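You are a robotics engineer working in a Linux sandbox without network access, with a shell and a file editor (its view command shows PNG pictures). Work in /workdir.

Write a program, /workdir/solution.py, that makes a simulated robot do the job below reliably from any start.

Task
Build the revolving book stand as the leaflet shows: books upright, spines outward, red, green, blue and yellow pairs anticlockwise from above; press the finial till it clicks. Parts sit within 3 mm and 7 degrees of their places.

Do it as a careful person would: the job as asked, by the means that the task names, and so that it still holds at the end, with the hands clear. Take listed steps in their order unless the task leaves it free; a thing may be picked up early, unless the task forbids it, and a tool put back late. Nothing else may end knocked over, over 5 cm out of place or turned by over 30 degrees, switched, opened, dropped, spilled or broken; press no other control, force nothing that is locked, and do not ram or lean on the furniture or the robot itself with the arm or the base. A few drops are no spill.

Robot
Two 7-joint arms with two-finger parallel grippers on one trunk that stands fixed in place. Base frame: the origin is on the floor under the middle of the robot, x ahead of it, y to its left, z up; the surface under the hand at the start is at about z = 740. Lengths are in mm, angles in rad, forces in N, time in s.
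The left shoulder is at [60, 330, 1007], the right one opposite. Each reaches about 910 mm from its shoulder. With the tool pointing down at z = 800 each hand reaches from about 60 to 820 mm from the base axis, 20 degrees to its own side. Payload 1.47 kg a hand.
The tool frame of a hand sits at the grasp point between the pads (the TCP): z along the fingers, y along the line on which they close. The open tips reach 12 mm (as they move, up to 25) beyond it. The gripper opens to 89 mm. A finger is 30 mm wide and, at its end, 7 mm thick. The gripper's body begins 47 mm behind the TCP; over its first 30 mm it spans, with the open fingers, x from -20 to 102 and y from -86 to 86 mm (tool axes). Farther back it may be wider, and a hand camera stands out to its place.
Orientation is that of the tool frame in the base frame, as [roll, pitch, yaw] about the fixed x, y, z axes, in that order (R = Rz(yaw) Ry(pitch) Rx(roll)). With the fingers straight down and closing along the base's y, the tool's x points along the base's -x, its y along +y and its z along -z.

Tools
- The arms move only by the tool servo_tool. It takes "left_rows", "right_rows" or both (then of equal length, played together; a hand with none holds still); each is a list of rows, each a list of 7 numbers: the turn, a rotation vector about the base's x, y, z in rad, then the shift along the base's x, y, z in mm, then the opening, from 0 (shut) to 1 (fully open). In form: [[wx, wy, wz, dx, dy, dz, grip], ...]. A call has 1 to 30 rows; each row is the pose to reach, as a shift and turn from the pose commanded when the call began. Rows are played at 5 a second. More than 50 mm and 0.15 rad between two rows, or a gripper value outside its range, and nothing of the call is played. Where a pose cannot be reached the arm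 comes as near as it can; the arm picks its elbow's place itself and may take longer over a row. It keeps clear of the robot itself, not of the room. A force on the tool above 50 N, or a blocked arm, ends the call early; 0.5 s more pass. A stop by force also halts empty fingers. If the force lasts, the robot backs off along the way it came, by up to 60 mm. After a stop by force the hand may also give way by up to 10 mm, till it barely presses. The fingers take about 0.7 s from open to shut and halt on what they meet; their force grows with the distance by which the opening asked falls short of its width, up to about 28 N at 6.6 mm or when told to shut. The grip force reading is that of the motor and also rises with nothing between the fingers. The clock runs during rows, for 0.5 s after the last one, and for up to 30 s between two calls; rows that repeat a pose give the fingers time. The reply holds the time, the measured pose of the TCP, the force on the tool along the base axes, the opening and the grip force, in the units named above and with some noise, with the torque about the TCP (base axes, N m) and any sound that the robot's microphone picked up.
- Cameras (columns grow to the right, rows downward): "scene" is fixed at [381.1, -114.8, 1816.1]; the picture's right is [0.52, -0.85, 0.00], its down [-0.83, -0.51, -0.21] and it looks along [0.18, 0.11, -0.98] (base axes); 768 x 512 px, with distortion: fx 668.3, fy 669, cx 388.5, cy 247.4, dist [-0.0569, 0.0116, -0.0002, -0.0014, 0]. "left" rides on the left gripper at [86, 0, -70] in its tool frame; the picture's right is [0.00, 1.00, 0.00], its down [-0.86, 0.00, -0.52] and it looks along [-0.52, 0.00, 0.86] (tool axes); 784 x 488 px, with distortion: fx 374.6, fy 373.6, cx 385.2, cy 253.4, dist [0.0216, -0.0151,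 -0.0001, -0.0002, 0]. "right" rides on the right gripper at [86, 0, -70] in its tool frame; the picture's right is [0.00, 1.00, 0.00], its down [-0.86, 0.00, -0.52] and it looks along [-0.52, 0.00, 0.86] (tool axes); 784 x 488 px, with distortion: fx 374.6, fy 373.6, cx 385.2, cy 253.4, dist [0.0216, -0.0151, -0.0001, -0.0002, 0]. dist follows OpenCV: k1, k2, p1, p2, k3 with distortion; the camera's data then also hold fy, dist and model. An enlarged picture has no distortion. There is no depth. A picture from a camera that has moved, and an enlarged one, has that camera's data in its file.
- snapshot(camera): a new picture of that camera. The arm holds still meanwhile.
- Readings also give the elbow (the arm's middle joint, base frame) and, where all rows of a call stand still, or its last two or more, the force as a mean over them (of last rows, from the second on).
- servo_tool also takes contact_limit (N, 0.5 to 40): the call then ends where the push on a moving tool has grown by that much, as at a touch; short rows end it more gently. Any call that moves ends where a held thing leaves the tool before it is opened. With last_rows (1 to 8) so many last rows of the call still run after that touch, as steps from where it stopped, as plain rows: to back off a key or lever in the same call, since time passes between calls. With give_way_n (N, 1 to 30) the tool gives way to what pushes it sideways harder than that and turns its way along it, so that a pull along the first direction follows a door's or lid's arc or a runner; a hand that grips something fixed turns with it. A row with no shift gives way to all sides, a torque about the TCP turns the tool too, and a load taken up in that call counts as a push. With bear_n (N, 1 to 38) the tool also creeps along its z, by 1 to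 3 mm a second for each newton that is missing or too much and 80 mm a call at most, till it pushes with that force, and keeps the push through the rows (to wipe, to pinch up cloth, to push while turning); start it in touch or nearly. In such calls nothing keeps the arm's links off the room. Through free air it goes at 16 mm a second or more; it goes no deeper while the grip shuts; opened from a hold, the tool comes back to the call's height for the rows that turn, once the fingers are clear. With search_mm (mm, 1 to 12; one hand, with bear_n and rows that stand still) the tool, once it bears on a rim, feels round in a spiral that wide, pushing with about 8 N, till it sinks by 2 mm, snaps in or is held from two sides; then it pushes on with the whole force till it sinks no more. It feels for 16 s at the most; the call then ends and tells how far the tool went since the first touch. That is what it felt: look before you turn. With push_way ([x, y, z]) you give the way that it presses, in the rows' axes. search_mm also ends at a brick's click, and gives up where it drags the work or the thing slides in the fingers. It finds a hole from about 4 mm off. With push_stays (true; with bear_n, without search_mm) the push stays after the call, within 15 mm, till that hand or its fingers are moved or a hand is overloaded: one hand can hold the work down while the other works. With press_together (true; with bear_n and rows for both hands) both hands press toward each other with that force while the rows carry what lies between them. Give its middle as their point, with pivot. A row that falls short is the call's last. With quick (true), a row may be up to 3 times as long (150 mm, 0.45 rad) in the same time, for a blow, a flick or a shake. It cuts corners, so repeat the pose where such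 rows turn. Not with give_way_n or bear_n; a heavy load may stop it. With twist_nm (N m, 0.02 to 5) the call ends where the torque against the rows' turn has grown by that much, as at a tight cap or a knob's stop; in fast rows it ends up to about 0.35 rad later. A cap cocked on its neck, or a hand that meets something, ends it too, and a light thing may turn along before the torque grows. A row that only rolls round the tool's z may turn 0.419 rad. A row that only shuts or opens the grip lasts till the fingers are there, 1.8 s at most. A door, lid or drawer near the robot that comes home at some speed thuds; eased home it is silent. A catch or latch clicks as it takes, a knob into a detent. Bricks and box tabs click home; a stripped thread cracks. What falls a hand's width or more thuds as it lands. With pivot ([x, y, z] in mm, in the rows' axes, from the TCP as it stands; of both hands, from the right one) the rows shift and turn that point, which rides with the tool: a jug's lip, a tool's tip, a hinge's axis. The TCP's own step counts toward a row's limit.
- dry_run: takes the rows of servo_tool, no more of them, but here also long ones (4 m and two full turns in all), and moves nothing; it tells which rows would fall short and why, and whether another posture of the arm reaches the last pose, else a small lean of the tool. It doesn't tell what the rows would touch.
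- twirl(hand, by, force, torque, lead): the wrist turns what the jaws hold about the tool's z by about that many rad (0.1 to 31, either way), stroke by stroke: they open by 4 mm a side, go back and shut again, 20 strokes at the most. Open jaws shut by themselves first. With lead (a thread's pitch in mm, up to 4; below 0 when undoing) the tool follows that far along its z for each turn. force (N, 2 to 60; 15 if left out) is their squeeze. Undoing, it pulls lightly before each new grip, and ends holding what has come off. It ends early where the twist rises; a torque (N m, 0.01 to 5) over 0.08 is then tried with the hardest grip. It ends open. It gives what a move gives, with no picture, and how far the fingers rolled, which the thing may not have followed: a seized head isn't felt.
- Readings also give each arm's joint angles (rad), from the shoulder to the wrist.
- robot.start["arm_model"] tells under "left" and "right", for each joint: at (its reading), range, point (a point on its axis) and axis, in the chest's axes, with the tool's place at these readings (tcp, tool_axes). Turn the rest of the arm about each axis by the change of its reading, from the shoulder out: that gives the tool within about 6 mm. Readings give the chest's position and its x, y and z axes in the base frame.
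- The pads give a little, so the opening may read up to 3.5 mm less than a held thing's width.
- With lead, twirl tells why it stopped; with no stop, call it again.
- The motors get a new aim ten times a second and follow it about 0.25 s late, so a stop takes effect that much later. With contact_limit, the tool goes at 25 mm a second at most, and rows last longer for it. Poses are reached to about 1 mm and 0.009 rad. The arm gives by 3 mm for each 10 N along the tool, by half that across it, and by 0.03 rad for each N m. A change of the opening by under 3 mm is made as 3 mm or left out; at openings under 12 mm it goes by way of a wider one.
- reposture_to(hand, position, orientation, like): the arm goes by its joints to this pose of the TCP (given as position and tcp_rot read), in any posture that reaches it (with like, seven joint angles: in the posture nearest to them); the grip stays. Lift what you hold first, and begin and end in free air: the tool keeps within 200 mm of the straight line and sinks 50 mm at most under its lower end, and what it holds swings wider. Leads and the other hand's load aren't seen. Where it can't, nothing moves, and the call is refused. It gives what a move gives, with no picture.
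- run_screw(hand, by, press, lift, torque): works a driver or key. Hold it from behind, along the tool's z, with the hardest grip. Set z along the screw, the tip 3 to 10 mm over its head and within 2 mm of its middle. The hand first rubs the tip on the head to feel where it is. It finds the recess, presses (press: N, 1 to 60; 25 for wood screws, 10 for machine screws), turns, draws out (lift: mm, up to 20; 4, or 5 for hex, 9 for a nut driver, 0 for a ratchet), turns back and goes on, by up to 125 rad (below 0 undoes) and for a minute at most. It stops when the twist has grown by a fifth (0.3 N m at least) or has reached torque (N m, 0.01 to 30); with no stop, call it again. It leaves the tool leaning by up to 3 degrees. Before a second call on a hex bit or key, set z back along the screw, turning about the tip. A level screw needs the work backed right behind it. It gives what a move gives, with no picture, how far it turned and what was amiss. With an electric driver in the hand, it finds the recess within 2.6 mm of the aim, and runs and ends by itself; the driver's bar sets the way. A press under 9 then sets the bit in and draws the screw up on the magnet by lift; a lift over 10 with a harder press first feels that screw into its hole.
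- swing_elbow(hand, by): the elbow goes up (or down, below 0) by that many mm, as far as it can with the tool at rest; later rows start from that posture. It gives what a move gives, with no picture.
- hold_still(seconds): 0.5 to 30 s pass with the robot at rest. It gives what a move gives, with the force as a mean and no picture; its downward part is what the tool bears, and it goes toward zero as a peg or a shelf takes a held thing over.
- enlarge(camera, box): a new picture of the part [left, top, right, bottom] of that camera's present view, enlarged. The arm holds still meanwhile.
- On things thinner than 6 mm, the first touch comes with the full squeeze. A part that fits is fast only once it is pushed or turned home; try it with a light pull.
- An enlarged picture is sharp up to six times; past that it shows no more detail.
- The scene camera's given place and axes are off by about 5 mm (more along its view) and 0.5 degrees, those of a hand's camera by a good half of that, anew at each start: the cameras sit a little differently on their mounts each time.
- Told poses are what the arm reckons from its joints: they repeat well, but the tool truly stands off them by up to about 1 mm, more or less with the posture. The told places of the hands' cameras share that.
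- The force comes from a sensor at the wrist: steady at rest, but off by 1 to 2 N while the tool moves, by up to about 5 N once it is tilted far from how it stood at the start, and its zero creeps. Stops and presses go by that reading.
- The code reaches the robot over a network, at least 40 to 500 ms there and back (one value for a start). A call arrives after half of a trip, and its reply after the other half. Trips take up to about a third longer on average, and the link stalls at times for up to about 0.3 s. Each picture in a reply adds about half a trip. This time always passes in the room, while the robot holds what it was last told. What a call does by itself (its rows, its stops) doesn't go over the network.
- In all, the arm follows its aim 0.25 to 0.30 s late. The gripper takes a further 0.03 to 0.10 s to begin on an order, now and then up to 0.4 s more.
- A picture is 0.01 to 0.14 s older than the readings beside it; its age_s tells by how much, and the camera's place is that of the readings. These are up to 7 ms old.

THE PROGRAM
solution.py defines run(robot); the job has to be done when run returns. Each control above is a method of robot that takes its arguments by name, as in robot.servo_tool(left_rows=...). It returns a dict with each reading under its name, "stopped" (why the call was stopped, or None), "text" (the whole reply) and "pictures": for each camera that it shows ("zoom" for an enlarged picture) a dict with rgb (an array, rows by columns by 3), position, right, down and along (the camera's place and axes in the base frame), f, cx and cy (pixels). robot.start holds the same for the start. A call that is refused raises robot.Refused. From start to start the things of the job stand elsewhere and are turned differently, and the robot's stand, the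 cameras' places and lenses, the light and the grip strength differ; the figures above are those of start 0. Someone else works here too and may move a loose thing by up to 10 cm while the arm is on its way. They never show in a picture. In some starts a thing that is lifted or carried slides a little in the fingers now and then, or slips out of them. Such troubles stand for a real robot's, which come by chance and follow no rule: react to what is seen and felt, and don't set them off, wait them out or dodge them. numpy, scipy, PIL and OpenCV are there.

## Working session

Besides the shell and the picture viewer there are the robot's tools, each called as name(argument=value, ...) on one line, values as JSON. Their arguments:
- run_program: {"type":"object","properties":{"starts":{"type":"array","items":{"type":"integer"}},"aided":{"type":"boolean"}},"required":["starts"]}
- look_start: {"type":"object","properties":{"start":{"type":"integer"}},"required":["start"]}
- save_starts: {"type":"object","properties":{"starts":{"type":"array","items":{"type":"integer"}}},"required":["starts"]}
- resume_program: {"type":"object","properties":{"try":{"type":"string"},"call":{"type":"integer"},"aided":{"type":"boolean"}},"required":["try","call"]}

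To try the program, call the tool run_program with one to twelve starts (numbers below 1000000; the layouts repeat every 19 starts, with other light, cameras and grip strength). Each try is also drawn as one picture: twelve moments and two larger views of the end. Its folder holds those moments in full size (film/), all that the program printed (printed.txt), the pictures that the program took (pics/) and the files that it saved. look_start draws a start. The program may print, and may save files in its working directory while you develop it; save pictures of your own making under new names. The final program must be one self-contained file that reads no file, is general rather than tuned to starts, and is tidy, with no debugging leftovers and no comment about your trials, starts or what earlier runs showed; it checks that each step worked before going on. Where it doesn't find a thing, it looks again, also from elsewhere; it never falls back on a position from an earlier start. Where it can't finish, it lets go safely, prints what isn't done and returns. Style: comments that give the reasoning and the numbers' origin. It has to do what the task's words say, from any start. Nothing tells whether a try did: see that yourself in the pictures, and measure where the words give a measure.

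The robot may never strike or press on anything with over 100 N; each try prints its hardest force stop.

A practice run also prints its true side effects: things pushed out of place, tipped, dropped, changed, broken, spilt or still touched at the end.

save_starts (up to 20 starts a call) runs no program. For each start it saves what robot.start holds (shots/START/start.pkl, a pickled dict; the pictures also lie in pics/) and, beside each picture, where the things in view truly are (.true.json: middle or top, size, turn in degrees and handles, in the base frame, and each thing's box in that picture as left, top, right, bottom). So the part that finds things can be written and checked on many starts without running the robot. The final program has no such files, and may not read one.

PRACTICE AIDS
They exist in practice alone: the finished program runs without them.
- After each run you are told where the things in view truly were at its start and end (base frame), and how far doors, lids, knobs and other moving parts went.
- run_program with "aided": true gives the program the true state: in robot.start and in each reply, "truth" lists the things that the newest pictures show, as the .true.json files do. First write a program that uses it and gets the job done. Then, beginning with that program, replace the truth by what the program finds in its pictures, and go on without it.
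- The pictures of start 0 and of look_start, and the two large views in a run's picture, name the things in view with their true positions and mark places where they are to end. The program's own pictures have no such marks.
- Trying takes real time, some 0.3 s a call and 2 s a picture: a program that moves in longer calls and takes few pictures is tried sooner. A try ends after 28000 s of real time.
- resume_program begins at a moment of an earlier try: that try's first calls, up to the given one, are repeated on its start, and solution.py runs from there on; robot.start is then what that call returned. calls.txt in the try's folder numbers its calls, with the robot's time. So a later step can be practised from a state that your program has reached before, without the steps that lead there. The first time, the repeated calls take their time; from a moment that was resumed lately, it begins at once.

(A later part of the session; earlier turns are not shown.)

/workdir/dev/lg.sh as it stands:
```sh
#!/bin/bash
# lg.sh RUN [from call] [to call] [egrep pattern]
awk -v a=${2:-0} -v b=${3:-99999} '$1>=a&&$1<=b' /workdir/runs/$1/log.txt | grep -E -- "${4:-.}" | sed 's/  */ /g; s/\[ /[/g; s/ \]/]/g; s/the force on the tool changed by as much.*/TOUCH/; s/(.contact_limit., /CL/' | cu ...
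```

run_program(starts=[233,234,235,236,237,238,239,240,241,242,243,244])

```text
start 233: the program ran to its end; ended at 1447 s after 854 calls; force stops 0; side effects: none; picture: runs/067_start233/film.png
truly, at the start (base frame, mm): weighted foot middle [555.0, -121.0, 818.0], turned -94.0 degrees; bearing ring middle [578.0, 79.0, 752.0], turned -179.0 degrees; lower deck middle [568.0, 193.0, 795.0], turned -90.0 degrees; top deck middle [402.0, 193.0, 759.0], turned -90.0 degrees; partition middle [355.0, 45.0, 792.0], turned -90.0 degrees; turned post middle [380.0, -291.0, 799.0], turned -90.0 degrees; miniature book middle [555.0, -346.0, 783.0], turned -87.0 degrees; miniature book middle [437.0, -528.0, 775.0], turned -6.0 degrees; partition middle [397.0, 45.0, 792.0], turned -90.0 degrees; turned post middle [380.0, -347.0, 799.0], turned -90.0 degrees; miniature book middle [438.0, -284.0, 783.0], turned 106.0 degrees; miniature book middle [510.0, -531.0, 775.0], turned -97.0 degrees; partition middle [439.0, 45.0, 792.0], turned -90.0 degrees; turned post middle [380.0, -403.0, 799.0], turned -90.0 degrees; miniature book middle [418.0, -401.0, 783.0], turned 171.0 degrees; miniature book middle [555.0, -288.0, 783.0], turned -92.0 degrees
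truly, at the end (base frame, mm): weighted foot middle [449.0, -124.0, 818.0], turned -96.0 degrees; lower deck middle [449.0, -124.0, 813.0], turned -87.0 degrees; top deck middle [449.0, -124.0, 873.0], turned -87.0 degrees; turned post middle [510.0, -55.0, 821.0], turned -65.0 degrees; miniature book middle [406.0, -166.0, 816.0], turned -87.0 degrees; miniature book middle [405.0, -135.0, 816.0], turned -87.0 degrees; turned post middle [517.0, -185.0, 821.0], turned -110.0 degrees; miniature book middle [491.0, -166.0, 816.0], turned 3.0 degrees; turned post middle [388.0, -193.0, 821.0], turned 161.0 degrees; miniature book middle [491.0, -82.0, 816.0], turned 93.0 degrees; turned post middle [381.0, -63.0, 821.0], turned 70.0 degrees; miniature book middle [439.0, -79.0, 816.0], turned -177.0 degrees; finial middle [449.0, -124.0, 900.0], turned 155.0 degrees; book board middle [475.0, -375.0, 749.0], turned -90.0 degrees; polishing cloth middle [604.0, -684.0, 767.0], its own corners [[589.0, -669.0, 741.0], [626.0, -777.0, 748.0], [628.0, -625.0, 792.0], [626.0, -566.0, 741.0]], 19% lying open

start 234: the program ran to its end; ended at 1296 s after 865 calls; force stops 0; side effects: none; picture: runs/067_start234/film.png
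truly, at the start (base frame, mm): weighted foot middle [548.0, 8.0, 818.0], turned 163.0 degrees; bearing ring middle [581.0, 205.0, 752.0], turned -94.0 degrees; lower deck middle [615.0, 351.0, 795.0], turned -94.0 degrees; top deck middle [449.0, 363.0, 759.0], turned -94.0 degrees; partition middle [392.0, 218.0, 792.0], turned -94.0 degrees; turned post middle [430.0, -141.0, 799.0], turned -90.0 degrees; miniature book middle [605.0, -196.0, 783.0], turned -87.0 degrees; miniature book middle [588.0, -246.0, 783.0], turned -65.0 degrees; partition middle [434.0, 216.0, 792.0], turned -94.0 degrees; turned post middle [430.0, -197.0, 799.0], turned -90.0 degrees; miniature book middle [513.0, -138.0, 783.0], turned -94.0 degrees; miniature book middle [390.0, -388.0, 775.0], turned 78.0 degrees; partition middle [476.0, 213.0, 792.0], turned -94.0 degrees; turned post middle [430.0, -253.0, 799.0], turned -90.0 degrees; miniature book middle [590.0, -381.0, 775.0], turned -94.0 degrees; miniature book middle [605.0, -138.0, 783.0], turned -92.0 degrees
truly, at the end (base frame, mm): lower deck middle [479.0, 8.0, 813.0], turned -88.0 degrees; top deck middle [479.0, 8.0, 873.0], turned -88.0 degrees; turned post middle [416.0, -59.0, 821.0], turned 69.0 degrees; miniature book middle [435.0, -33.0, 816.0], turned -88.0 degrees; miniature book middle [435.0, -1.0, 816.0], turned -88.0 degrees; partition middle [435.0, 20.0, 815.0], turned 2.0 degrees; miniature book middle [489.0, -36.0, 816.0], turned 1.0 degrees; miniature book middle [521.0, -36.0, 816.0], turned 1.0 degrees; turned post middle [546.0, -55.0, 821.0], turned -133.0 degrees; turned post middle [412.0, 71.0, 821.0], turned 70.0 degrees; finial middle [479.0, 8.0, 900.0], turned -179.0 degrees

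start 235: the program ran to its end; ended at 1574 s after 994 calls; force stops 0; side effects: none; picture: runs/067_start235/film.png
truly, at the start (base frame, mm): weighted foot middle [494.0, -128.0, 818.0], turned -74.0 degrees; bearing ring middle [477.0, 42.0, 752.0], turned -96.0 degrees; lower deck middle [516.0, 187.0, 795.0], turned -96.0 degrees; top deck middle [351.0, 205.0, 759.0], turned -96.0 degrees; partition middle [288.0, 62.0, 792.0], turned -96.0 degrees; turned post middle [330.0, -291.0, 799.0], turned -90.0 degrees; miniature book middle [505.0, -346.0, 783.0], turned -87.0 degrees; miniature book middle [587.0, -417.0, 775.0], turned -2.0 degrees; partition middle [330.0, 58.0, 792.0], turned -96.0 degrees; turned post middle [330.0, -347.0, 799.0], turned -90.0 degrees; miniature book middle [413.0, -288.0, 783.0], turned -94.0 degrees; miniature book middle [605.0, -503.0, 775.0], turned 60.0 degrees; partition middle [372.0, 53.0, 792.0], turned -96.0 degrees; turned post middle [330.0, -403.0, 799.0], turned -90.0 degrees; miniature book middle [376.0, -539.0, 775.0], turned 56.0 degrees; miniature book middle [505.0, -288.0, 783.0], turned -92.0 degrees
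truly, at the end (base frame, mm): weighted foot middle [479.0, -112.0, 818.0], turned -75.0 degrees; lower deck middle [479.0, -112.0, 813.0], turned -87.0 degrees; top deck middle [480.0, -112.0, 873.0], turned -87.0 degrees; turned post middle [541.0, -44.0, 821.0], turned -87.0 degrees; miniature book middle [435.0, -153.0, 816.0], turned -87.0 degrees; miniature book middle [434.0, -122.0, 816.0], turned -87.0 degrees; turned post middle [417.0, -180.0, 821.0], turned 115.0 degrees; miniature book middle [489.0, -156.0, 816.0], turned 3.0 degrees; partition middle [435.0, -100.0, 815.0], turned 2.0 degrees; turned post middle [411.0, -50.0, 821.0], turned 71.0 degrees; miniature book middle [524.0, -102.0, 816.0], turned 93.0 degrees; miniature book middle [438.0, -69.0, 816.0], turned -177.0 degrees; miniature book middle [469.0, -67.0, 816.0], turned -177.0 degrees; finial middle [479.0, -112.0, 900.0], turned -164.0 degrees; book board middle [425.0, -375.0, 749.0], turned -90.0 degrees; polishing cloth middle [554.0, -684.0, 767.0], its own corners [[539.0, -669.0, 741.0], [576.0, -777.0, 748.0], [578.0, -625.0, 792.0], [576.0, -566.0, 741.0]], 19% lying open
blue book 2, attempt 1: the blue book slipped out of the fingers
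blue book 2, attempt 2: the fingers met something on their way to the blue book
yellow book 2, attempt 1: the yellow book slipped out of the fingers

start 236: the program ran to its end; ended at 1400 s after 934 calls; force stops 0; side effects: none; picture: runs/067_start236/film.png
truly, at the start (base frame, mm): weighted foot middle [612.0, -104.0, 818.0], turned 174.0 degrees; bearing ring middle [602.0, 68.0, 752.0], turned 19.0 degrees; lower deck middle [618.0, 243.0, 795.0], turned -90.0 degrees; top deck middle [452.0, 243.0, 759.0], turned -90.0 degrees; partition middle [405.0, 95.0, 792.0], turned -90.0 degrees; turned post middle [430.0, -241.0, 799.0], turned -90.0 degrees; miniature book middle [573.0, -315.0, 783.0], turned 23.0 degrees; miniature book middle [521.0, -394.0, 783.0], turned -57.0 degrees; partition middle [447.0, 95.0, 792.0], turned -90.0 degrees; turned post middle [430.0, -297.0, 799.0], turned -90.0 degrees; miniature book middle [513.0, -238.0, 783.0], turned -94.0 degrees; miniature book middle [698.0, -340.0, 775.0], turned 159.0 degrees; partition middle [489.0, 95.0, 792.0], turned -90.0 degrees; turned post middle [430.0, -353.0, 799.0], turned -90.0 degrees; miniature book middle [365.0, -484.0, 775.0], turned -98.0 degrees; miniature book middle [605.0, -238.0, 783.0], turned -92.0 degrees
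truly, at the end (base frame, mm): lower deck middle [521.0, -69.0, 813.0], turned -88.0 degrees; top deck middle [521.0, -70.0, 873.0], turned -88.0 degrees; miniature book middle [477.0, -110.0, 816.0], turned -88.0 degrees; miniature book middle [476.0, -78.0, 816.0], turned -88.0 degrees; partition middle [476.0, -57.0, 815.0], turned 2.0 degrees; turned post middle [454.0, -6.0, 821.0], turned 47.0 degrees; miniature book middle [530.0, -114.0, 816.0], turned 2.0 degrees; miniature book middle [562.0, -114.0, 816.0], turned 1.0 degrees; turned post middle [588.0, -133.0, 821.0], turned -111.0 degrees; turned post middle [457.0, -136.0, 821.0], turned 113.0 degrees; finial middle [520.0, -70.0, 900.0], turned -176.0 degrees
green book 2, attempt 1: no green book is in sight

start 237: the program ran to its end; ended at 1924 s after 1339 calls; force stops 0; side effects: none; picture: runs/067_start237/film.png
truly, at the start (base frame, mm): weighted foot middle [383.0, -84.0, 818.0], turned -71.0 degrees; bearing ring middle [490.0, 105.0, 752.0], turned -156.0 degrees; lower deck middle [518.0, 243.0, 795.0], turned -90.0 degrees; top deck middle [352.0, 243.0, 759.0], turned -90.0 degrees; partition middle [305.0, 95.0, 792.0], turned -90.0 degrees; turned post middle [330.0, -241.0, 799.0], turned -90.0 degrees; miniature book middle [505.0, -296.0, 783.0], turned -87.0 degrees; miniature book middle [425.0, -413.0, 783.0], turned -72.0 degrees; partition middle [347.0, 95.0, 792.0], turned -90.0 degrees; turned post middle [330.0, -297.0, 799.0], turned -90.0 degrees; miniature book middle [430.0, -236.0, 783.0], turned 131.0 degrees; miniature book middle [505.0, -412.0, 783.0], turned -86.0 degrees; partition middle [389.0, 95.0, 792.0], turned -90.0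 degrees; turned post middle [330.0, -353.0, 799.0], turned -90.0 degrees; miniature book middle [593.0, -366.0, 775.0], turned -157.0 degrees; miniature book middle [505.0, -238.0, 783.0], turned -92.0 degrees
truly, at the end (base frame, mm): lower deck middle [383.0, -83.0, 813.0], turned -87.0 degrees; top deck middle [383.0, -84.0, 873.0], turned -87.0 degrees; turned post middle [444.0, -15.0, 821.0], turned -87.0 degrees; miniature book middle [340.0, -125.0, 816.0], turned -87.0 degrees; miniature book middle [339.0, -93.0, 816.0], turned -87.0 degrees; turned post middle [451.0, -145.0, 821.0], turned -110.0 degrees; partition middle [427.0, -95.0, 815.0], turned 3.0 degrees; turned post middle [314.0, -22.0, 821.0], turned 73.0 degrees; miniature book middle [427.0, -73.0, 816.0], turned 93.0 degrees; miniature book middle [426.0, -41.0, 816.0], turned 93.0 degrees; turned post middle [321.0, -151.0, 821.0], turned 116.0 degrees; miniature book middle [340.0, -40.0, 816.0], turned -177.0 degrees; miniature book middle [372.0, -39.0, 816.0], turned -177.0 degrees; finial middle [383.0, -84.0, 900.0], turned 91.0 degrees; polishing cloth middle [554.0, -635.0, 767.0], its own corners [[538.0, -620.0, 741.0], [576.0, -727.0, 748.0], [577.0, -575.0, 792.0], [576.0, -517.0, 741.0]], 19% lying open; book board middle [425.0, -325.0, 749.0], turned -90.0 degrees
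green book 2, attempt 1: the green book slipped out of the fingers
green book 2, attempt 2: the green book cannot be got ready
green book 2, attempt 3: the green book cannot be got ready
green book 2, attempt 4: the green book cannot be got ready

start 238: the program ran to its end; ended at 1431 s after 864 calls; force stops 0; side effects: none; picture: runs/067_start238/film.png
truly, at the start (base frame, mm): weighted foot middle [447.0, -92.0, 818.0], turned -87.0 degrees; bearing ring middle [297.0, 4.0, 744.0], turned 33.0 degrees; lower deck middle [518.0, 243.0, 795.0], turned -90.0 degrees; top deck middle [352.0, 243.0, 759.0], turned -90.0 degrees; partition middle [305.0, 95.0, 792.0], turned -90.0 degrees; turned post middle [330.0, -241.0, 799.0], turned -90.0 degrees; miniature book middle [505.0, -296.0, 783.0], turned -87.0 degrees; miniature book middle [278.0, -476.0, 775.0], turned 27.0 degrees; partition middle [347.0, 95.0, 792.0], turned -90.0 degrees; turned post middle [330.0, -297.0, 799.0], turned -90.0 degrees; miniature book middle [413.0, -238.0, 783.0], turned -94.0 degrees; miniature book middle [592.0, -353.0, 775.0], turned 6.0 degrees; partition middle [389.0, 95.0, 792.0], turned -90.0 degrees; turned post middle [330.0, -353.0, 799.0], turned -90.0 degrees; miniature book middle [445.0, -351.0, 783.0], turned -24.0 degrees; miniature book middle [505.0, -238.0, 783.0], turned -92.0 degrees
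truly, at the end (base frame, mm): weighted foot middle [447.0, -92.0, 818.0], turned -87.0 degrees; bearing ring middle [447.0, -92.0, 762.0], turned 37.0 degrees; lower deck middle [447.0, -92.0, 813.0], turned -88.0 degrees; top deck middle [447.0, -92.0, 873.0], turned -88.0 degrees; partition middle [435.0, -136.0, 815.0], turned -88.0 degrees; turned post middle [510.0, -24.0, 821.0], turned -111.0 degrees; miniature book middle [404.0, -132.0, 816.0], turned -88.0 degrees; miniature book middle [403.0, -101.0, 816.0], turned -88.0 degrees; partition middle [404.0, -80.0, 815.0], turned 2.0 degrees; turned post middle [380.0, -29.0, 821.0], turned 71.0 degrees; miniature book middle [489.0, -135.0, 816.0], turned 2.0 degrees; partition middle [461.0, -48.0, 816.0], turned 92.0 degrees; turned post middle [514.0, -155.0, 821.0], turned -111.0 degrees; partition middle [491.0, -104.0, 815.0], turned 2.0 degrees; turned post middle [385.0, -159.0, 821.0], turned 114.0 degrees; finial middle [447.0, -92.0, 900.0], turned 85.0 degrees

start 239: the program ran to its end; ended at 1374 s after 839 calls; force stops 0; side effects: none; picture: runs/067_start239/film.png
truly, at the start (base frame, mm): weighted foot middle [459.0, -75.0, 818.0], turned -171.0 degrees; bearing ring middle [595.0, 2.0, 744.0], turned 5.0 degrees; lower deck middle [565.0, 263.0, 795.0], turned -88.0 degrees; top deck middle [399.0, 257.0, 759.0], turned -88.0 degrees; partition middle [357.0, 107.0, 792.0], turned -88.0 degrees; turned post middle [380.0, -241.0, 799.0], turned -90.0 degrees; miniature book middle [555.0, -296.0, 783.0], turned -87.0 degrees; miniature book middle [463.0, -354.0, 783.0], turned -93.0 degrees; partition middle [399.0, 109.0, 792.0], turned -88.0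 degrees; turned post middle [380.0, -297.0, 799.0], turned -90.0 degrees; miniature book middle [463.0, -238.0, 783.0], turned -94.0 degrees; miniature book middle [349.0, -480.0, 775.0], turned 75.0 degrees; partition middle [441.0, 111.0, 792.0], turned -88.0 degrees; turned post middle [380.0, -353.0, 799.0], turned -90.0 degrees; miniature book middle [463.0, -412.0, 783.0], turned -88.0 degrees; miniature book middle [555.0, -238.0, 783.0], turned -92.0 degrees
truly, at the end (base frame, mm): weighted foot middle [459.0, -75.0, 818.0], turned -171.0 degrees; lower deck middle [459.0, -75.0, 813.0], turned -88.0 degrees; top deck middle [459.0, -75.0, 873.0], turned -88.0 degrees; turned post middle [393.0, -12.0, 821.0], turned 47.0 degrees; miniature book middle [415.0, -83.0, 816.0], turned -89.0 degrees; miniature book middle [415.0, -116.0, 816.0], turned -89.0 degrees; partition middle [503.0, -87.0, 815.0], turned 2.0 degrees; partition middle [415.0, -63.0, 815.0], turned 2.0 degrees; turned post middle [526.0, -138.0, 821.0], turned -111.0 degrees; miniature book middle [503.0, -34.0, 816.0], turned 91.0 degrees; miniature book middle [503.0, -66.0, 816.0], turned 92.0 degrees; turned post middle [522.0, -8.0, 821.0], turned -66.0 degrees; miniature book middle [418.0, -31.0, 816.0], turned -179.0 degrees; finial middle [459.0, -75.0, 900.0], turned 3.0 degrees; polishing cloth middle [604.0, -635.0, 767.0], its own corners [[588.0, -620.0, 741.0], [626.0, -727.0, 748.0], [627.0, -575.0, 792.0], [626.0, -517.0, 741.0]], 19% lying open; book board middle [475.0, -325.0, 749.0], turned -90.0 degrees

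start 240: the program ran to its end; ended at 1206 s after 880 calls; force stops 0; side effects: none; picture: runs/067_start240/film.png
truly, at the start (base frame, mm): weighted foot middle [602.0, -36.0, 818.0], turned 57.0 degrees; bearing ring middle [576.0, 130.0, 752.0], turned -56.0 degrees; lower deck middle [624.0, 293.0, 795.0], turned -92.0 degrees; top deck middle [458.0, 298.0, 759.0], turned -92.0 degrees; partition middle [406.0, 152.0, 792.0], turned -92.0 degrees; turned post middle [430.0, -191.0, 799.0], turned -90.0 degrees; miniature book middle [591.0, -260.0, 783.0], turned -75.0 degrees; miniature book middle [471.0, -303.0, 783.0], turned -168.0 degrees; partition middle [448.0, 150.0, 792.0], turned -92.0 degrees; turned post middle [430.0, -247.0, 799.0], turned -90.0 degrees; miniature book middle [478.0, -198.0, 783.0], turned 89.0 degrees; miniature book middle [368.0, -328.0, 775.0], turned 174.0 degrees; partition middle [490.0, 149.0, 792.0], turned -92.0 degrees; turned post middle [430.0, -303.0, 799.0], turned -90.0 degrees; miniature book middle [591.0, -314.0, 783.0], turned 101.0 degrees; miniature book middle [605.0, -188.0, 783.0], turned -92.0 degrees
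truly, at the end (base frame, mm): weighted foot middle [521.0, -53.0, 818.0], turned 59.0 degrees; bearing ring middle [522.0, -54.0, 762.0], turned -47.0 degrees; lower deck middle [521.0, -53.0, 813.0], turned -88.0 degrees; top deck middle [522.0, -54.0, 873.0], turned -88.0 degrees; partition middle [477.0, -41.0, 815.0], turned 2.0 degrees; turned post middle [459.0, -121.0, 821.0], turned 159.0 degrees; miniature book middle [477.0, -63.0, 816.0], turned -88.0 degrees; miniature book middle [478.0, -94.0, 816.0], turned -88.0 degrees; partition middle [533.0, -9.0, 815.0], turned 92.0 degrees; turned post middle [589.0, -116.0, 821.0], turned -134.0 degrees; miniature book middle [563.0, -96.0, 816.0], turned 1.0 degrees; miniature book middle [531.0, -97.0, 816.0], turned 2.0 degrees; partition middle [566.0, -65.0, 815.0], turned 2.0 degrees; partition middle [510.0, -97.0, 815.0], turned -88.0 degrees; turned post middle [454.0, 10.0, 821.0], turned 70.0 degrees; finial middle [521.0, -53.0, 900.0], turned -151.0 degrees

start 241: the program ran to its end; ended at 1428 s after 1018 calls; force stops 0; side effects: none; picture: runs/067_start241/film.png
truly, at the start (base frame, mm): weighted foot middle [550.0, -133.0, 818.0], turned 36.0 degrees; bearing ring middle [652.0, 14.0, 752.0], turned 97.0 degrees; lower deck middle [668.0, 193.0, 795.0], turned -90.0 degrees; top deck middle [502.0, 193.0, 759.0], turned -90.0 degrees; partition middle [455.0, 45.0, 792.0], turned -90.0 degrees; turned post middle [477.0, -291.0, 799.0], turned -90.0 degrees; miniature book middle [652.0, -348.0, 783.0], turned -87.0 degrees; miniature book middle [744.0, -426.0, 775.0], turned -161.0 degrees; partition middle [497.0, 45.0, 792.0], turned -90.0 degrees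; turned post middle [477.0, -347.0, 799.0], turned -90.0 degrees; miniature book middle [525.0, -292.0, 783.0], turned -42.0 degrees; miniature book middle [610.0, -431.0, 783.0], turned -67.0 degrees; partition middle [539.0, 45.0, 792.0], turned -90.0 degrees; turned post middle [476.0, -403.0, 799.0], turned -90.0 degrees; miniature book middle [522.0, -459.0, 783.0], turned 77.0 degrees; miniature book middle [652.0, -290.0, 783.0], turned -92.0 degrees
truly, at the end (base frame, mm): weighted foot middle [478.0, -118.0, 818.0], turned 35.0 degrees; bearing ring middle [478.0, -118.0, 762.0], turned 104.0 degrees; lower deck middle [478.0, -118.0, 813.0], turned -82.0 degrees; top deck middle [478.0, -119.0, 873.0], turned -82.0 degrees; turned post middle [533.0, -44.0, 821.0], turned -37.0 degrees; miniature book middle [435.0, -132.0, 816.0], turned -82.0 degrees; miniature book middle [438.0, -163.0, 816.0], turned -82.0 degrees; partition middle [485.0, -74.0, 815.0], turned 98.0 degrees; turned post middle [405.0, -63.0, 821.0], turned 76.0 degrees; partition middle [471.0, -164.0, 815.0], turned -82.0 degrees; partition middle [433.0, -111.0, 815.0], turned 8.0 degrees; turned post middle [423.0, -191.0, 821.0], turned 106.0 degrees; finial middle [478.0, -118.0, 900.0], turned 88.0 degrees
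post 4, attempt 1: the post does not sit in the fingers as it should
post 4, attempt 2: the post is not where it was seen
green book 1, attempt 1: the green book slipped out of the fingers

start 242: the program ran to its end; ended at 1588 s after 1008 calls; force stops 0; side effects: none; picture: runs/067_start242/film.png
truly, at the start (base frame, mm): weighted foot middle [476.0, -157.0, 818.0], turned 88.0 degrees; bearing ring middle [568.0, 13.0, 752.0], turned 88.0 degrees; lower deck middle [568.0, 193.0, 795.0], turned -90.0 degrees; top deck middle [402.0, 193.0, 759.0], turned -90.0 degrees; partition middle [355.0, 45.0, 792.0], turned -90.0 degrees; turned post middle [380.0, -291.0, 799.0], turned -90.0 degrees; miniature book middle [553.0, -330.0, 783.0], turned 101.0 degrees; miniature book middle [354.0, -539.0, 775.0], turned -159.0 degrees; partition middle [397.0, 45.0, 792.0], turned -90.0 degrees; turned post middle [380.0, -347.0, 799.0], turned -90.0 degrees; miniature book middle [463.0, -288.0, 783.0], turned -94.0 degrees; miniature book middle [645.0, -452.0, 775.0], turned 7.0 degrees; partition middle [439.0, 45.0, 792.0], turned -90.0 degrees; turned post middle [380.0, -403.0, 799.0], turned -90.0 degrees; miniature book middle [502.0, -467.0, 783.0], turned -90.0 degrees; miniature book middle [555.0, -288.0, 783.0], turned -92.0 degrees
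truly, at the end (base frame, mm): weighted foot middle [461.0, -130.0, 818.0], turned 86.0 degrees; lower deck middle [461.0, -130.0, 813.0], turned -88.0 degrees; top deck middle [461.0, -130.0, 873.0], turned -88.0 degrees; partition middle [473.0, -85.0, 815.0], turned 92.0 degrees; turned post middle [394.0, -68.0, 821.0], turned 47.0 degrees; miniature book middle [417.0, -171.0, 816.0], turned -88.0 degrees; miniature book middle [417.0, -139.0, 816.0], turned -88.0 degrees; partition middle [417.0, -118.0, 815.0], turned 2.0 degrees; turned post middle [523.0, -62.0, 821.0], turned -65.0 degrees; miniature book middle [502.0, -174.0, 816.0], turned 2.0 degrees; miniature book middle [470.0, -174.0, 816.0], turned 2.0 degrees; partition middle [505.0, -142.0, 815.0], turned 2.0 degrees; turned post middle [528.0, -193.0, 821.0], turned -111.0 degrees; miniature book middle [506.0, -121.0, 816.0], turned 92.0 degrees; partition middle [449.0, -174.0, 815.0], turned -88.0 degrees; turned post middle [398.0, -197.0, 821.0], turned 91.0 degrees
the lower deck, attempt 1: no finial is in sight
partition 4, attempt 1: the partition slipped out of the fingers

start 243: the program ran to its end; ended at 1187 s after 807 calls; force stops 0; side effects: none; picture: runs/067_start243/film.png
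truly, at the start (base frame, mm): weighted foot middle [532.0, -87.0, 818.0], turned -48.0 degrees; bearing ring middle [540.0, 116.0, 752.0], turned -92.0 degrees; lower deck middle [568.0, 263.0, 795.0], turned -92.0 degrees; top deck middle [402.0, 268.0, 759.0], turned -92.0 degrees; partition middle [350.0, 122.0, 792.0], turned -92.0 degrees; turned post middle [380.0, -241.0, 799.0], turned -90.0 degrees; miniature book middle [555.0, -296.0, 783.0], turned -87.0 degrees; miniature book middle [318.0, -340.0, 775.0], turned 165.0 degrees; partition middle [392.0, 120.0, 792.0], turned -92.0 degrees; turned post middle [380.0, -297.0, 799.0], turned -90.0 degrees; miniature book middle [463.0, -238.0, 783.0], turned -94.0 degrees; miniature book middle [652.0, -341.0, 775.0], turned -119.0 degrees; partition middle [434.0, 119.0, 792.0], turned -92.0 degrees; turned post middle [380.0, -353.0, 799.0], turned -90.0 degrees; miniature book middle [463.0, -412.0, 783.0], turned -88.0 degrees; miniature book middle [555.0, -238.0, 783.0], turned -92.0 degrees
truly, at the end (base frame, mm): weighted foot middle [456.0, -60.0, 818.0], turned -47.0 degrees; bearing ring middle [455.0, -60.0, 762.0], turned -97.0 degrees; lower deck middle [456.0, -60.0, 813.0], turned -90.0 degrees; top deck middle [456.0, -60.0, 873.0], turned -90.0 degrees; turned post middle [521.0, 6.0, 821.0], turned -90.0 degrees; miniature book middle [411.0, -99.0, 816.0], turned -90.0 degrees; miniature book middle [412.0, -67.0, 816.0], turned -90.0 degrees; partition middle [500.0, -73.0, 815.0], turned 0.0 degrees; turned post middle [391.0, 5.0, 821.0], turned 46.0 degrees; miniature book middle [496.0, -105.0, 816.0], turned 0.0 degrees; partition middle [413.0, -46.0, 815.0], turned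 0.0 degrees; turned post middle [521.0, -124.0, 821.0], turned -112.0 degrees; miniature book middle [501.0, -20.0, 816.0], turned 90.0 degrees; miniature book middle [502.0, -52.0, 816.0], turned 90.0 degrees; partition middle [443.0, -104.0, 815.0], turned -90.0 degrees; turned post middle [391.0, -125.0, 821.0], turned 135.0 degrees
the foot, attempt 1: the foot is not where it was seen

start 244: the program ran to its end; ended at 1277 s after 825 calls; force stops 0; side effects: none; picture: runs/067_start244/film.png
truly, at the start (base frame, mm): weighted foot middle [476.0, -55.0, 818.0], turned -173.0 degrees; bearing ring middle [598.0, 49.0, 744.0], turned -99.0 degrees; lower deck middle [569.0, 294.0, 795.0], turned -90.0 degrees; top deck middle [403.0, 294.0, 759.0], turned -90.0 degrees; partition middle [357.0, 146.0, 792.0], turned -90.0 degrees; turned post middle [380.0, -191.0, 799.0], turned -90.0 degrees; miniature book middle [555.0, -246.0, 783.0], turned -87.0 degrees; miniature book middle [435.0, -311.0, 783.0], turned 92.0 degrees; partition middle [399.0, 146.0, 792.0], turned -90.0 degrees; turned post middle [380.0, -247.0, 799.0], turned -90.0 degrees; miniature book middle [463.0, -188.0, 783.0], turned -94.0 degrees; miniature book middle [491.0, -422.0, 775.0], turned -63.0 degrees; partition middle [441.0, 146.0, 792.0], turned -90.0 degrees; turned post middle [380.0, -303.0, 799.0], turned -90.0 degrees; miniature book middle [543.0, -355.0, 783.0], turned 162.0 degrees; miniature book middle [539.0, -191.0, 783.0], turned -79.0 degrees
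truly, at the end (base frame, mm): weighted foot middle [478.0, -39.0, 818.0], turned -172.0 degrees; bearing ring middle [478.0, -39.0, 762.0], turned -115.0 degrees; lower deck middle [478.0, -39.0, 813.0], turned -87.0 degrees; top deck middle [479.0, -39.0, 873.0], turned -87.0 degrees; turned post middle [546.0, -101.0, 821.0], turned -132.0 degrees; miniature book middle [435.0, -80.0, 816.0], turned -88.0 degrees; miniature book middle [434.0, -48.0, 816.0], turned -88.0 degrees; partition middle [434.0, -27.0, 815.0], turned 3.0 degrees; turned post middle [416.0, -107.0, 821.0], turned 159.0 degrees; miniature book middle [489.0, -83.0, 816.0], turned 2.0 degrees; miniature book middle [520.0, -82.0, 816.0], turned 2.0 degrees; partition middle [523.0, -50.0, 815.0], turned 3.0 degrees; turned post middle [410.0, 24.0, 821.0], turned 24.0 degrees; miniature book middle [523.0, -28.0, 816.0], turned 92.0 degrees; miniature book middle [521.0, 3.0, 816.0], turned 92.0 degrees; partition middle [490.0, 5.0, 815.0], turned 93.0 degrees
the bearing ring, attempt 1: the bearing ring slipped out of the fingers
```

```bash
cd /workdir && cat dev/ends.py; python3 dev/ends.py 067; ls runs/067_start237 runs/067_start237/film; cat dev/acc.py | head -40
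```

```text
"""ends.py RUN : montage of the last film picture of each try"""
import sys,glob,cv2,numpy as np
ims=[]
for d in sorted(glob.glob('/workdir/runs/'+sys.argv[1]+'*')):
    im=cv2.imread(sorted(glob.glob(d+'/film/*'))[-1]); im=cv2.resize(im,(440,int(440*im.shape[0]/im.shape[1])))
    cv2.putText(im,d.split('start')[1],(5,25),0,0.8,(0,0,255),2); ims.append(im)
while len(ims)%3: ims.append(ims[0]*0)
cv2.imwrite('/workdir/dev/a.png',np.vstack([np.hstack(ims[i:i+3]) for i in range(0,len(ims),3)]))
runs/067_start237:
calls.txt
film
film.png
pics
printed.txt
solution.py

runs/067_start237/film:
00_0s.png
01_57s.png
02_120s.png
03_192s.png
04_311s.png
05_480s.png
06_658s.png
07_898s.png
08_1107s.png
09_1362s.png
10_1595s.png
11_1924s.png
"""acc.py RUN...: own book measurements (before>after push) and true offsets on the deck"""
import sys,pickle,re,glob,numpy as np
np.set_printoptions(precision=1,suppress=True,linewidth=200)
for d in sorted(sum((glob.glob('/workdir/runs/'+a+'*') for a in sys.argv[1:]),[])):
    out=[];cur=None
    for l in open(d+'/log.txt'):
        if ' STEP ' in l:
            cur=[] if 'book' in l and 'checking' not in l else None
            if cur is not None: out.append(cur)
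        if 'SEE_BOOK' in l and cur is not None: cur.append([float(x) for x in re.findall(r'-?\d+\.\d*',l.split('SEE_BOOK')[1])])
    print(d[-11:],' '.join('%.1f>%.1f(%.0f)'%(c[0][1],c[-1][1],c[-1][3]) for c in out if c))
```

View /workdir/dev/a.png

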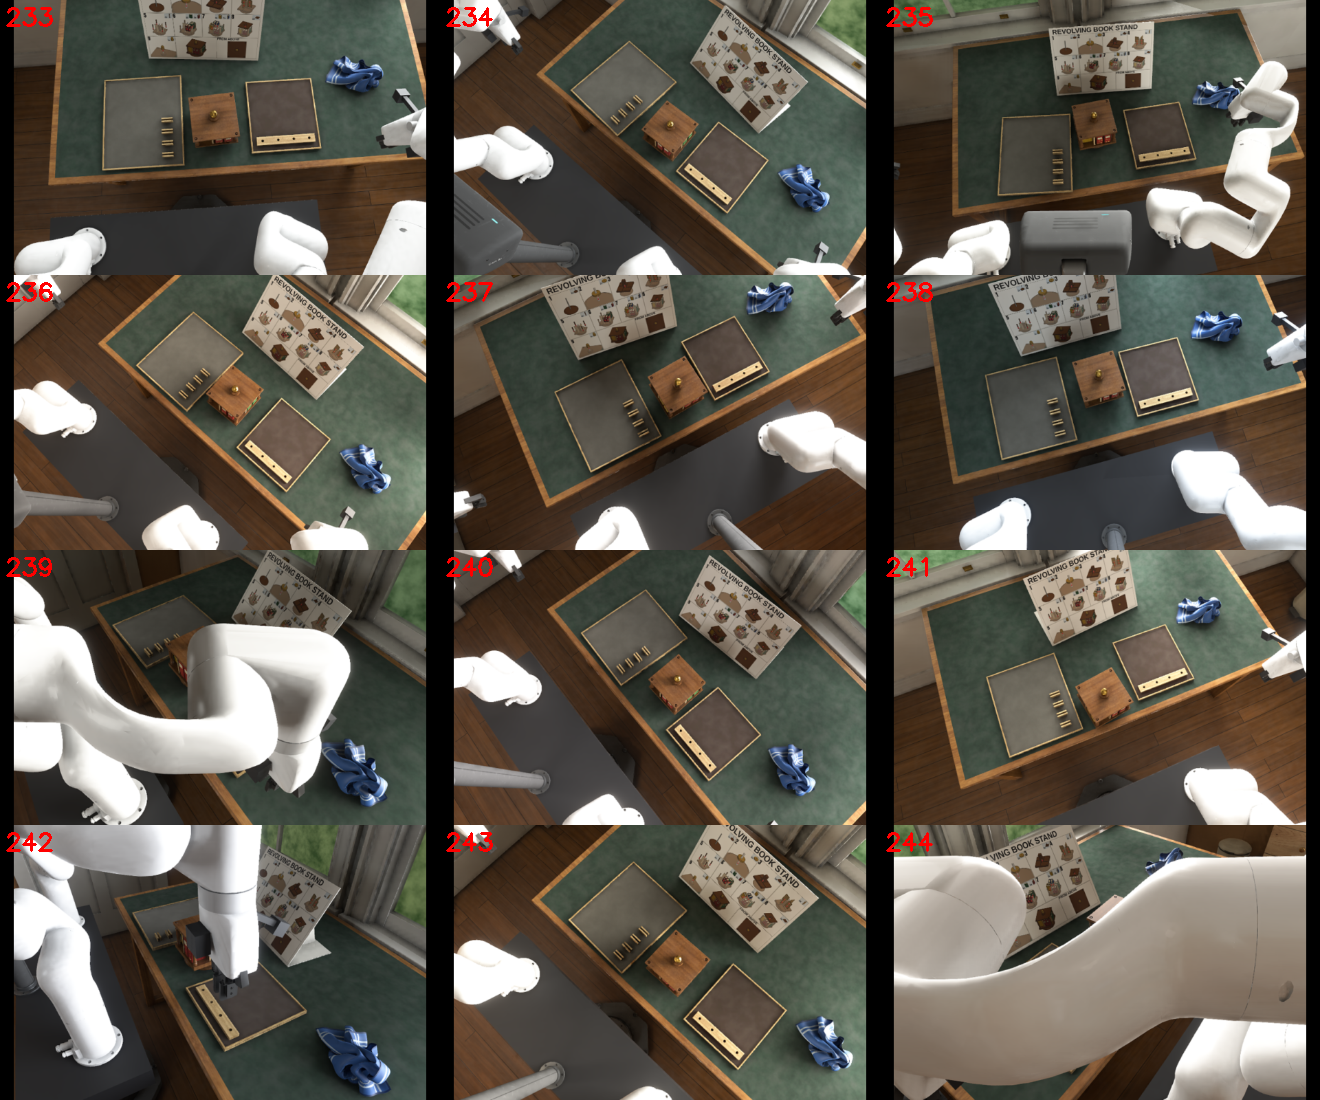

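```bash
cd /workdir && cat dev/ov.py; cat > dev/last.py <<'P'
"""last.py RUN : per try the last picture before the top deck is picked and the very last hand picture"""
import sys,glob,cv2,numpy as np,re
ims=[]
for d in sorted(glob.glob('/workdir/runs/'+sys.argv[1]+'*')):
    fs=sorted(glob.glob(d+'/pics/*.png')+glob.glob(d+'/pics/*.jpg'),key=lambda f:int(re.findall(r'(\d+)_',f.split('/')[-1])[0]))
    im=cv2.resize(cv2.imread(fs[-1]),(330,205)); cv2.putText(im,d.split('start')[1],(5,25),0,0.8,(0,0,255),2); ims.append(im)
while len(ims)%4: ims.append(ims[0]*0)
cv2.imwrite('/workdir/dev/a.png',np.vstack([np.hstack(ims[i:i+4]) for i in range(0,len(ims),4)]))
P
python3 dev/last.py 067; ls runs/067_start237/pics | wc -l; ls runs/067_start237/pics | tail -3; sed -n '600,604p' runs/067_start237/calls.txt | cut -c1-300; W=210 dev/lg.sh 065_start229 0 2000 'STEP green|PICK book|PICK green|PRINT|LOWER book green' | cut -c1-230 | head -50
```

```text
"""ov.py RUN cols size fit[:viewpos]...  (or vN for a plain view) -> dev/a.png"""
from off import *
D=Dump(sys.argv[1]); out=[];lab=[]; size=int(sys.argv[3])
for a in sys.argv[4:]:
    if a[0]=='v': v=D.view(int(a[1:])); out.append(cv2.resize(v.rgb,None,fx=size/488,fy=size/488,interpolation=cv2.INTER_AREA)); lab.append(a); continue
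    f=D.fits[int(a.split(':')[0])]; vs=f['views'] if ':' not in a else [f['views'][int(a.split(':')[1])]]
    for i in vs: out.append(crop(D.view(i),SH[f['shape']],Pose(*f['pose']),size)); lab.append('%s v%d %.2f'%(a,i,f['support']))
mont(out,'/workdir/dev/a.png',int(sys.argv[2]),1,lab)
626
983_zoom.png
987_zoom.json
987_zoom.png
600 850.0 s servo_tool
601 851.5 s servo_tool
602 851.6 s enlarge
603 852.7 s servo_tool
604 853.7 s servo_tool
203 399 PRINT partition 2, attempt 1: the partition slipped out of the fingers
585 1000 STEP green book 1
591 1012 PICK green book [285.38 -587.96 740.] yaw 158.77 lean [-0. 0.] up [-0. 0. 1.] bottom 740.00 grasp [267.21 -580.9 816.92] yaw 158.77 lean [0. -0.] w 24.00 room 15.00 cost 0.00 set 0.00
623 1069 STEP green book 2
628 1076 PICK green book [370.02 -333.27 748.] yaw -54.48 lean [0. -0.] up [-0. -0. 1.] bottom 748.00 grasp [381.34 -349.14 824.92] yaw 125.52 lean [-0. 0.] w 24.00 room 7.68 cost 0.00 set 0.00
663 1122 PRINT green book 2, attempt 1: the green book does not go down onto the deck
688 1170 PICK green book [368.39 -331.81 748.] yaw -54.25 lean [0. -0.] up [-0. -0. 1.] bottom 748.00 grasp [379.78 -347.64 824.92] yaw -54.25 lean [-0. 0.] w 24.00 room 9.74 cost 0.00 set 0.00
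696 1182 PRINT green book 2, attempt 2: the green book slipped out of the fingers
713 1223 PICK green book [447.64 -294.71 767.44] yaw 158.56 lean [-41.54 -47.95] up [-0.03 0.99 -0.09] bottom 748.00 grasp [416.96 -330.11 783.] yaw 48.43 lean [-1.5 1.33] w 50.00 room 10.15 cost 17.09 set 0.09
720 1236 PRINT green book 2, attempt 3: the green book slipped out of the fingers
735 1285 PICK green book [398.02 -348.8 760.] yaw 49.01 lean [40.77 49.23] up [-0. -1. 0.] bottom 748.00 grasp [416.96 -326.84 787.62] yaw -130.77 lean [-0. 0.] w 50.00 room 9.75 cost 17.95 set -0.00
760 1333 PICK green book [535.92 -239.3 752.] yaw 100.98 lean [89.7 -0.3] up [0. -1. -0.] bottom 740.00 grasp [570.92 -239.48 763.82] yaw 179.70 lean [-0. -0.] w 50.00 room 15.00 cost 15.81 set 0.00
785 1380 PICK green book [544.33 -255.36 752.] yaw 9.62 lean [59.79 30.21] up [-0. -1. 0.] bottom 740.00 grasp [574.58 -237.75 763.82] yaw -149.79 lean [-0. 0.] w 50.00 room 15.00 cost 15.81 set -0.00
810 1426 PICK green book [544.09 -254.89 752.] yaw 30.69 lean [59.92 30.08] up [-0. -1. -0.] bottom 740.00 grasp [574.37 -237.34 763.82] yaw -149.92 lean [-0. 0.] w 50.00 room 15.00 cost 15.81 set 0.00
835 1473 PICK green book [543.83 -254.89 752.] yaw 123.28 lean [59.62 30.38] up [0. -1. -0.] bottom 740.00 grasp [574.02 -237.19 763.82] yaw -149.62 lean [0. -0.] w 50.00 room 15.00 cost 15.81 set 0.00
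855 1510 PRINT green book 2, attempt 4: the green book cannot be got ready
868 1542 PICK green book [543.87 -254.89 752.] yaw 65.98 lean [60.02 29.98] up [-0. 1. 0.] bottom 740.00 grasp [574.19 -237.4 759.67] yaw 119.98 lean [0. 0.] w 70.00 room 15.00 cost 15.77 set -0.00
899 1595 PICK green book [606.13 -255.79 752.] yaw 60.91 lean [-60.45 29.55] up [-0. -1. 0.] bottom 740.00 grasp [582.91 -242.63 768.09] yaw -29.55 lean [22.23 -12.39] w 50.00 room 8.20 cost 5.70 set 1.12
936 1668 PICK green book [664.04 -495.26 740.] yaw -60.22 lean [0. -0.] up [-0. -0. 1.] bottom 740.00 grasp [673.73 -512.19 816.92] yaw 119.78 lean [-0. 0.] w 24.00 room 15.00 cost 0.00 set 0.00
```

View /workdir/dev/a.png

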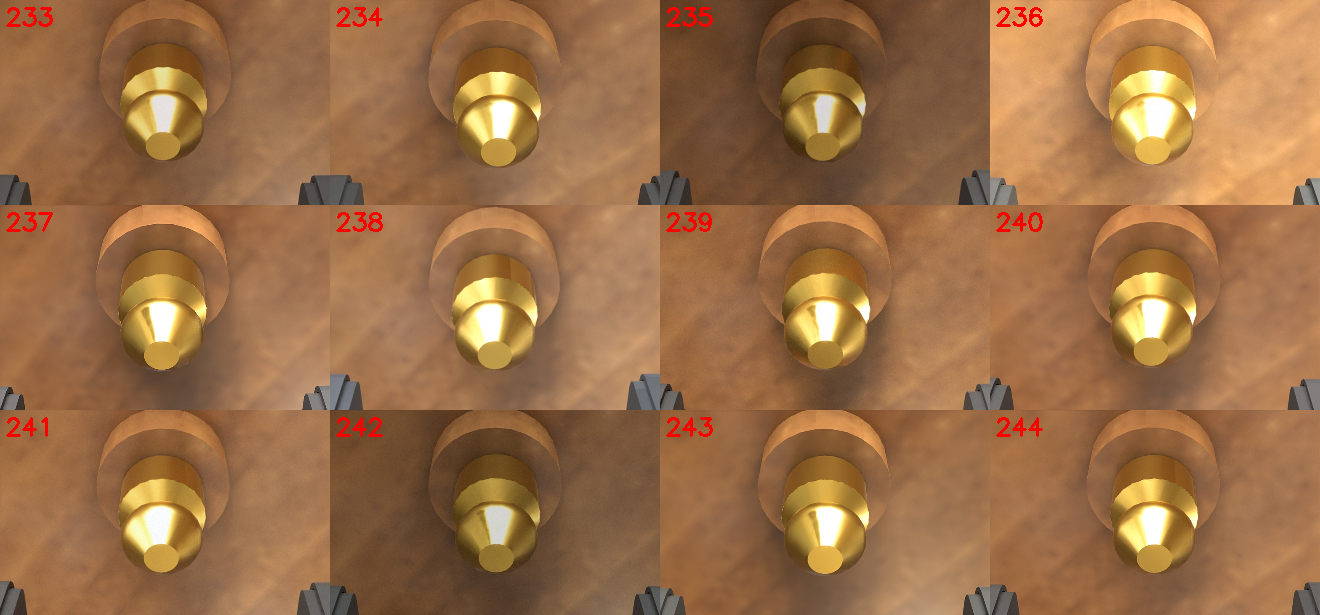

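```bash
cd /workdir && W=210 dev/lg.sh 065_start229 775 812 'DRY|PICK' | cut -c1-200; cat dev/off.py | head -60; ls runs/065_start229/ck_* | tr '\n' ' ' | sed 's#runs/065_start229/##g'; cat dev/drive.py | head -90
```

```text
785 1380 PICK green book [544.33 -255.36 752.] yaw 9.62 lean [59.79 30.21] up [-0. -1. 0.] bottom 740.00 grasp [574.58 -237.75 763.82] yaw -149.79 lean [-0. 0.] w 50.00 room 15.00 cost 15.81 set -0.00
810 1426 PICK green book [544.09 -254.89 752.] yaw 30.69 lean [59.92 30.08] up [-0. -1. -0.] bottom 740.00 grasp [574.37 -237.34 763.82] yaw -149.92 lean [-0. 0.] w 50.00 room 15.00 cost 15.81 set 0.0
import sys,pickle,glob,time; sys.path.insert(0,'/workdir/dev')
from sol import *; from mont import mont
np.set_printoptions(precision=2,suppress=True,linewidth=170)
CAM=Pose([86,0,-70],np.array([[0,1,0],[-np.cos(.5431),0,-np.sin(.5431)],[-np.sin(.5431),0,np.cos(.5431)]]).T)
class FH:
    def __init__(s): s.mount=Pose(); s.balance=np.ones(3); s.opening=0; s.pose=Pose(); s.thing=None
def mkview(pic,h=None,opening=0):
    h=h or FH(); h.opening=opening; v=View(pic,h); v.tool=v.told@CAM.inverse(); return v
def overlay(v,items,k=1,crop=None):
    img=cv2.resize(v.rgb,None,fx=k,fy=k,interpolation=cv2.INTER_CUBIC); U=[]
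    for shape,pose in items:
        X=pose(shape.outline(pose.inverse()(v.camera.p))[:,:3]); X=X[v.sees(X)]
        for u in v.project(X):
            U.append(u); cv2.circle(img,tuple(np.round(((u+.5)*k-.5)*16).astype(int).tolist()),12,(255,0,255),-1,cv2.LINE_AA,4)
    if crop and U:
        c=((np.min(U,0)+np.max(U,0))/2*k).astype(int); x,y=np.clip(c-crop//2,0,np.array(img.shape[1::-1])-crop); img=img[y:y+crop,x:x+crop]
    return img
def score(samples,pose,views,sig=0.2):
    """mean edge strength near samples (callable eye->samples)"""
    tot=[]
    for v in views:
        class S: outline=staticmethod(samples)
        e=Edges(S,pose,v,np.zeros(6),np.zeros(3),())
        w=np.hypot(.6,sig*v.K[0,0]/norm(pose.p-v.camera.p))
        if len(e.points): tot.append((e.strengths/(1+(e.offsets/w)**2)).max(1))
    return np.concatenate(tot).mean()
import sol
SH={s.name:s for s in vars(sol).values() if isinstance(s,Shape)}
class Dump:
    def __init__(s,run):
        s.dir=glob.glob('/workdir/runs/'+(run if 'start' in run else run+'_*'))[0]
        d=pickle.load(open(s.dir+'/dump.pkl','rb')); s.views,s.fits=d['views'],d['fits']; s.h={}; s.d=d
        for k in d['mount']: s.h[k]=FH(); s.h[k].mount=Pose(*d['mount'][k]); s.h[k].balance=d['balance'][k]; s.h[k].side=k
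    def view(s,i):
        e=s.views[i]; h=s.h[e['side']]; h.pose=Pose(*e['tool']); h.opening=e['opening']; h.thing=e.get('load') and Thing(SH[e['load'][0]],Pose(*e['load'][1:]))
        return View(dict(e['pic'],rgb=cv2.imdecode(e['jpg'],1)),h)
    def args(s,k):
        f=s.fits[k]
        return dict(shape=SH[f['shape']],guess=Pose(*f['guess']),views=[s.view(i) for i in f['views']],spread=f['spread'],about=f['about'],screens=[Thing(SH[n],Pose(p,R)) for n,p,R in f['screens']])
def crop(v,shape,pose,size):
    X=pose(shape.outline(pose.inverse()(v.camera.p))[:,:3]); X=X[v.sees(X)]; U=v.project(X)
    if not len(U): return cv2.resize(v.rgb,(size,size))
    c=(U.min(0)+U.max(0))/2; k=size/((U.max(0)-U.min(0)).max()*1.15+10)
    img=cv2.warpAffine(v.rgb,np.array([[k,0,size/2-k*c[0]],[0,k,size/2-k*c[1]]]),(size,size),flags=cv2.INTER_CUBIC)
    for u in (U-c)*k+size/2: cv2.circle(img,tuple(np.round(u*16).astype(int).tolist()),12,(255,0,255),-1,cv2.LINE_AA,4)
    return img
def load_ck(path):
    import types,io
    m=types.ModuleType('_ck'); sys.modules['_ck']=m
    for c in (Job,Hand,View,Pose,Thing,Grasp,Table): setattr(m,c.__name__,c)
    def vset(s,d):
        s.__dict__.update(d); s.rgb=cv2.imdecode(d['rgb'],1); s.smooth=cv2.GaussianBlur(s.rgb.astype(np.float32),(0,0),0.9); s.masks={}
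    View.__setstate__=vset
    S={s.name:s for s in (FOOT,RING,LOWER_DECK,TOP_DECK,PARTITION,POST,FINIAL,BOOK,LEAFLET,*TRAYS)}
    class U(pickle.Unpickler):
        def persistent_load(s,i): return None if i=='robot' else S[i]
    return U(open(path,'rb')).load()[0]
ck_0.pkl ck_101.pkl ck_1011.pkl ck_1059.pkl ck_1096.pkl ck_1133.pkl ck_1141.pkl ck_1144.pkl ck_1146.pkl ck_1148.pkl ck_1150.pkl ck_1152.pkl ck_1154.pkl ck_1158.pkl ck_1160.pkl ck_1165.pkl ck_1168.pkl ck_1188.pkl ck_1190.pkl ck_1217.pkl ck_130.pkl ck_153.pkl ck_189.pkl ck_269.pkl ck_304.pkl ck_388.pkl ck_418.pkl ck_446.pkl ck_475.pkl ck_50.pkl ck_506.pkl ck_547.pkl ck_585.pkl ck_623.pkl ck_73.pkl ck_972.pkl import re as _re, io as _io, zlib as _zl
_SH={s.name:s for s in (FOOT,RING,LOWER_DECK,TOP_DECK,PARTITION,POST,FINIAL,BOOK,LEAFLET,*TRAYS)}
class _P(_pk.Pickler):
    def persistent_id(s,o):
        if isinstance(o,Shape): return o.name
        if isinstance(o,_Spy): return 'robot'
def _vget(s):
    d=dict(s.__dict__); d.pop('smooth'); d.pop('masks',None); d['rgb']=cv2.imencode('.jpg',s.rgb,[1,95])[1]; return d
def _vset(s,d):
    s.__dict__.update(d); s.rgb=cv2.imdecode(d['rgb'],1); s.smooth=cv2.GaussianBlur(s.rgb.astype(np.float32),(0,0),0.9); s.masks={}
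View.__getstate__=_vget; View.__setstate__=_vset
import sys as _sys, types as _ty
_m=_ty.ModuleType('_ck'); _sys.modules['_ck']=_m
for _c in (Job,Hand,View,Pose,Thing,Grasp,Table): _c.__module__='_ck'; setattr(_m,_c.__name__,_c)
def _wrap(cls,name,show):
    f=getattr(cls,name)
    def g(s,*a,**k):
        r=f(s,*a,**k); log(name.upper(),*show(s,r,*a)); return r
    setattr(cls,name,g)
_wrap(Bench,'restock',lambda s,r,*a:['missing',[(k.name,c) for k,c in s.missing() if k in a[2]],len(s.table.fixtures),'; '.join('%s %s %.0f%s'%(t,t.pose.p.round(),np.degrees(t.pose.yaw),'' if t.stands else ' up %s'%t.pose.R[2]) for t in s.loose[::-1] if t.shape in a[2])])
_pick=Bench.pick
def _pick2(s,h,t):
    g=s.trying
    log('PICK',t,ps(t.pose),'up',t.pose.R[2],'bottom',float(t.bottom),*(['grasp',ps(g),'w',float(g.width),'room',float(h.room(s.obstacles(t),g,g.opening)),'cost',float(g.cost),'set',float(g.set_tilt)] if g else []))
    return _pick(s,h,t)
Bench.pick=_pick2
_wrap(Job,'see_finial',lambda s,r,*a:[float(r)])
_wrap(Bench,'calibrate_on',lambda s,r,h,d:[h.mount.p,np.degrees(turn_vector(h.mount.R))])
_sl=Bench.see_load
def _sl2(s,h):
    was=h.held
    try: _sl(s,h)
    finally: log('SEE_LOAD',h.thing,'n',len(h.trace.edges),'moved',h.held.p-was.p,np.degrees(turn_vector(h.held.R@was.R.T)))
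Bench.see_load=_sl2
_wrap(Hand,'lower',lambda s,r,*a:[s.thing,r,s.thing.pose.p,float(a[0])])
_wrap(Hand,'settle',lambda s,r,*a:[ps(a[0].inverse()@s.thing.pose)])
_wrap(Job,'see_book',lambda s,r,*a:[ps(r)])
_att=Job.attempt
def _attempt(s,name,hand,step):
    if name==_STOP: raise SystemExit
    if _re.search(_SKIP,name): return True
    log('STEP',name)
    tr=s.__dict__.pop('troubles')
    b=_io.BytesIO(); _P(b).dump((s,name,_N[0])); open('ck_%d.pkl'%_N[0],'wb').write(b.getvalue())
    s.troubles=tr
    return _att(s,name,hand,step)
Job.attempt=_attempt
def run(robot):
    robot=_Spy(robot)
    if _CK:
        class U(_pk.Unpickler):
            def persistent_load(s,i): return robot if i=='robot' else _SH[i]
        import base64
        job,first,_N[0]=U(_io.BytesIO(base64.b64decode(_CK))).load()
        job.troubles=Trouble,robot.Refused,ValueError,IndexError,cv2.error
    else: job,first=Job(robot),None
    try:
        steps=list(job.steps()); k=[n for n,_,_ in steps].index(first) if first else 0
        if hasattr(job,'work'): job.work(steps[k:])
        else:
            for st in steps[k:]: job.attempt(*st)
    except SystemExit: pass
    except Trouble as t: print(t)
    except Exception: print(_tb.format_exc()[-700:])
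    _dump([job.left,job.right])
_cal=calibrate
def calibrate(*a):
    r=_cal(*a); log('MISFIT',r[1]); return r
Hand.stuck=False
Bench.site=None
```

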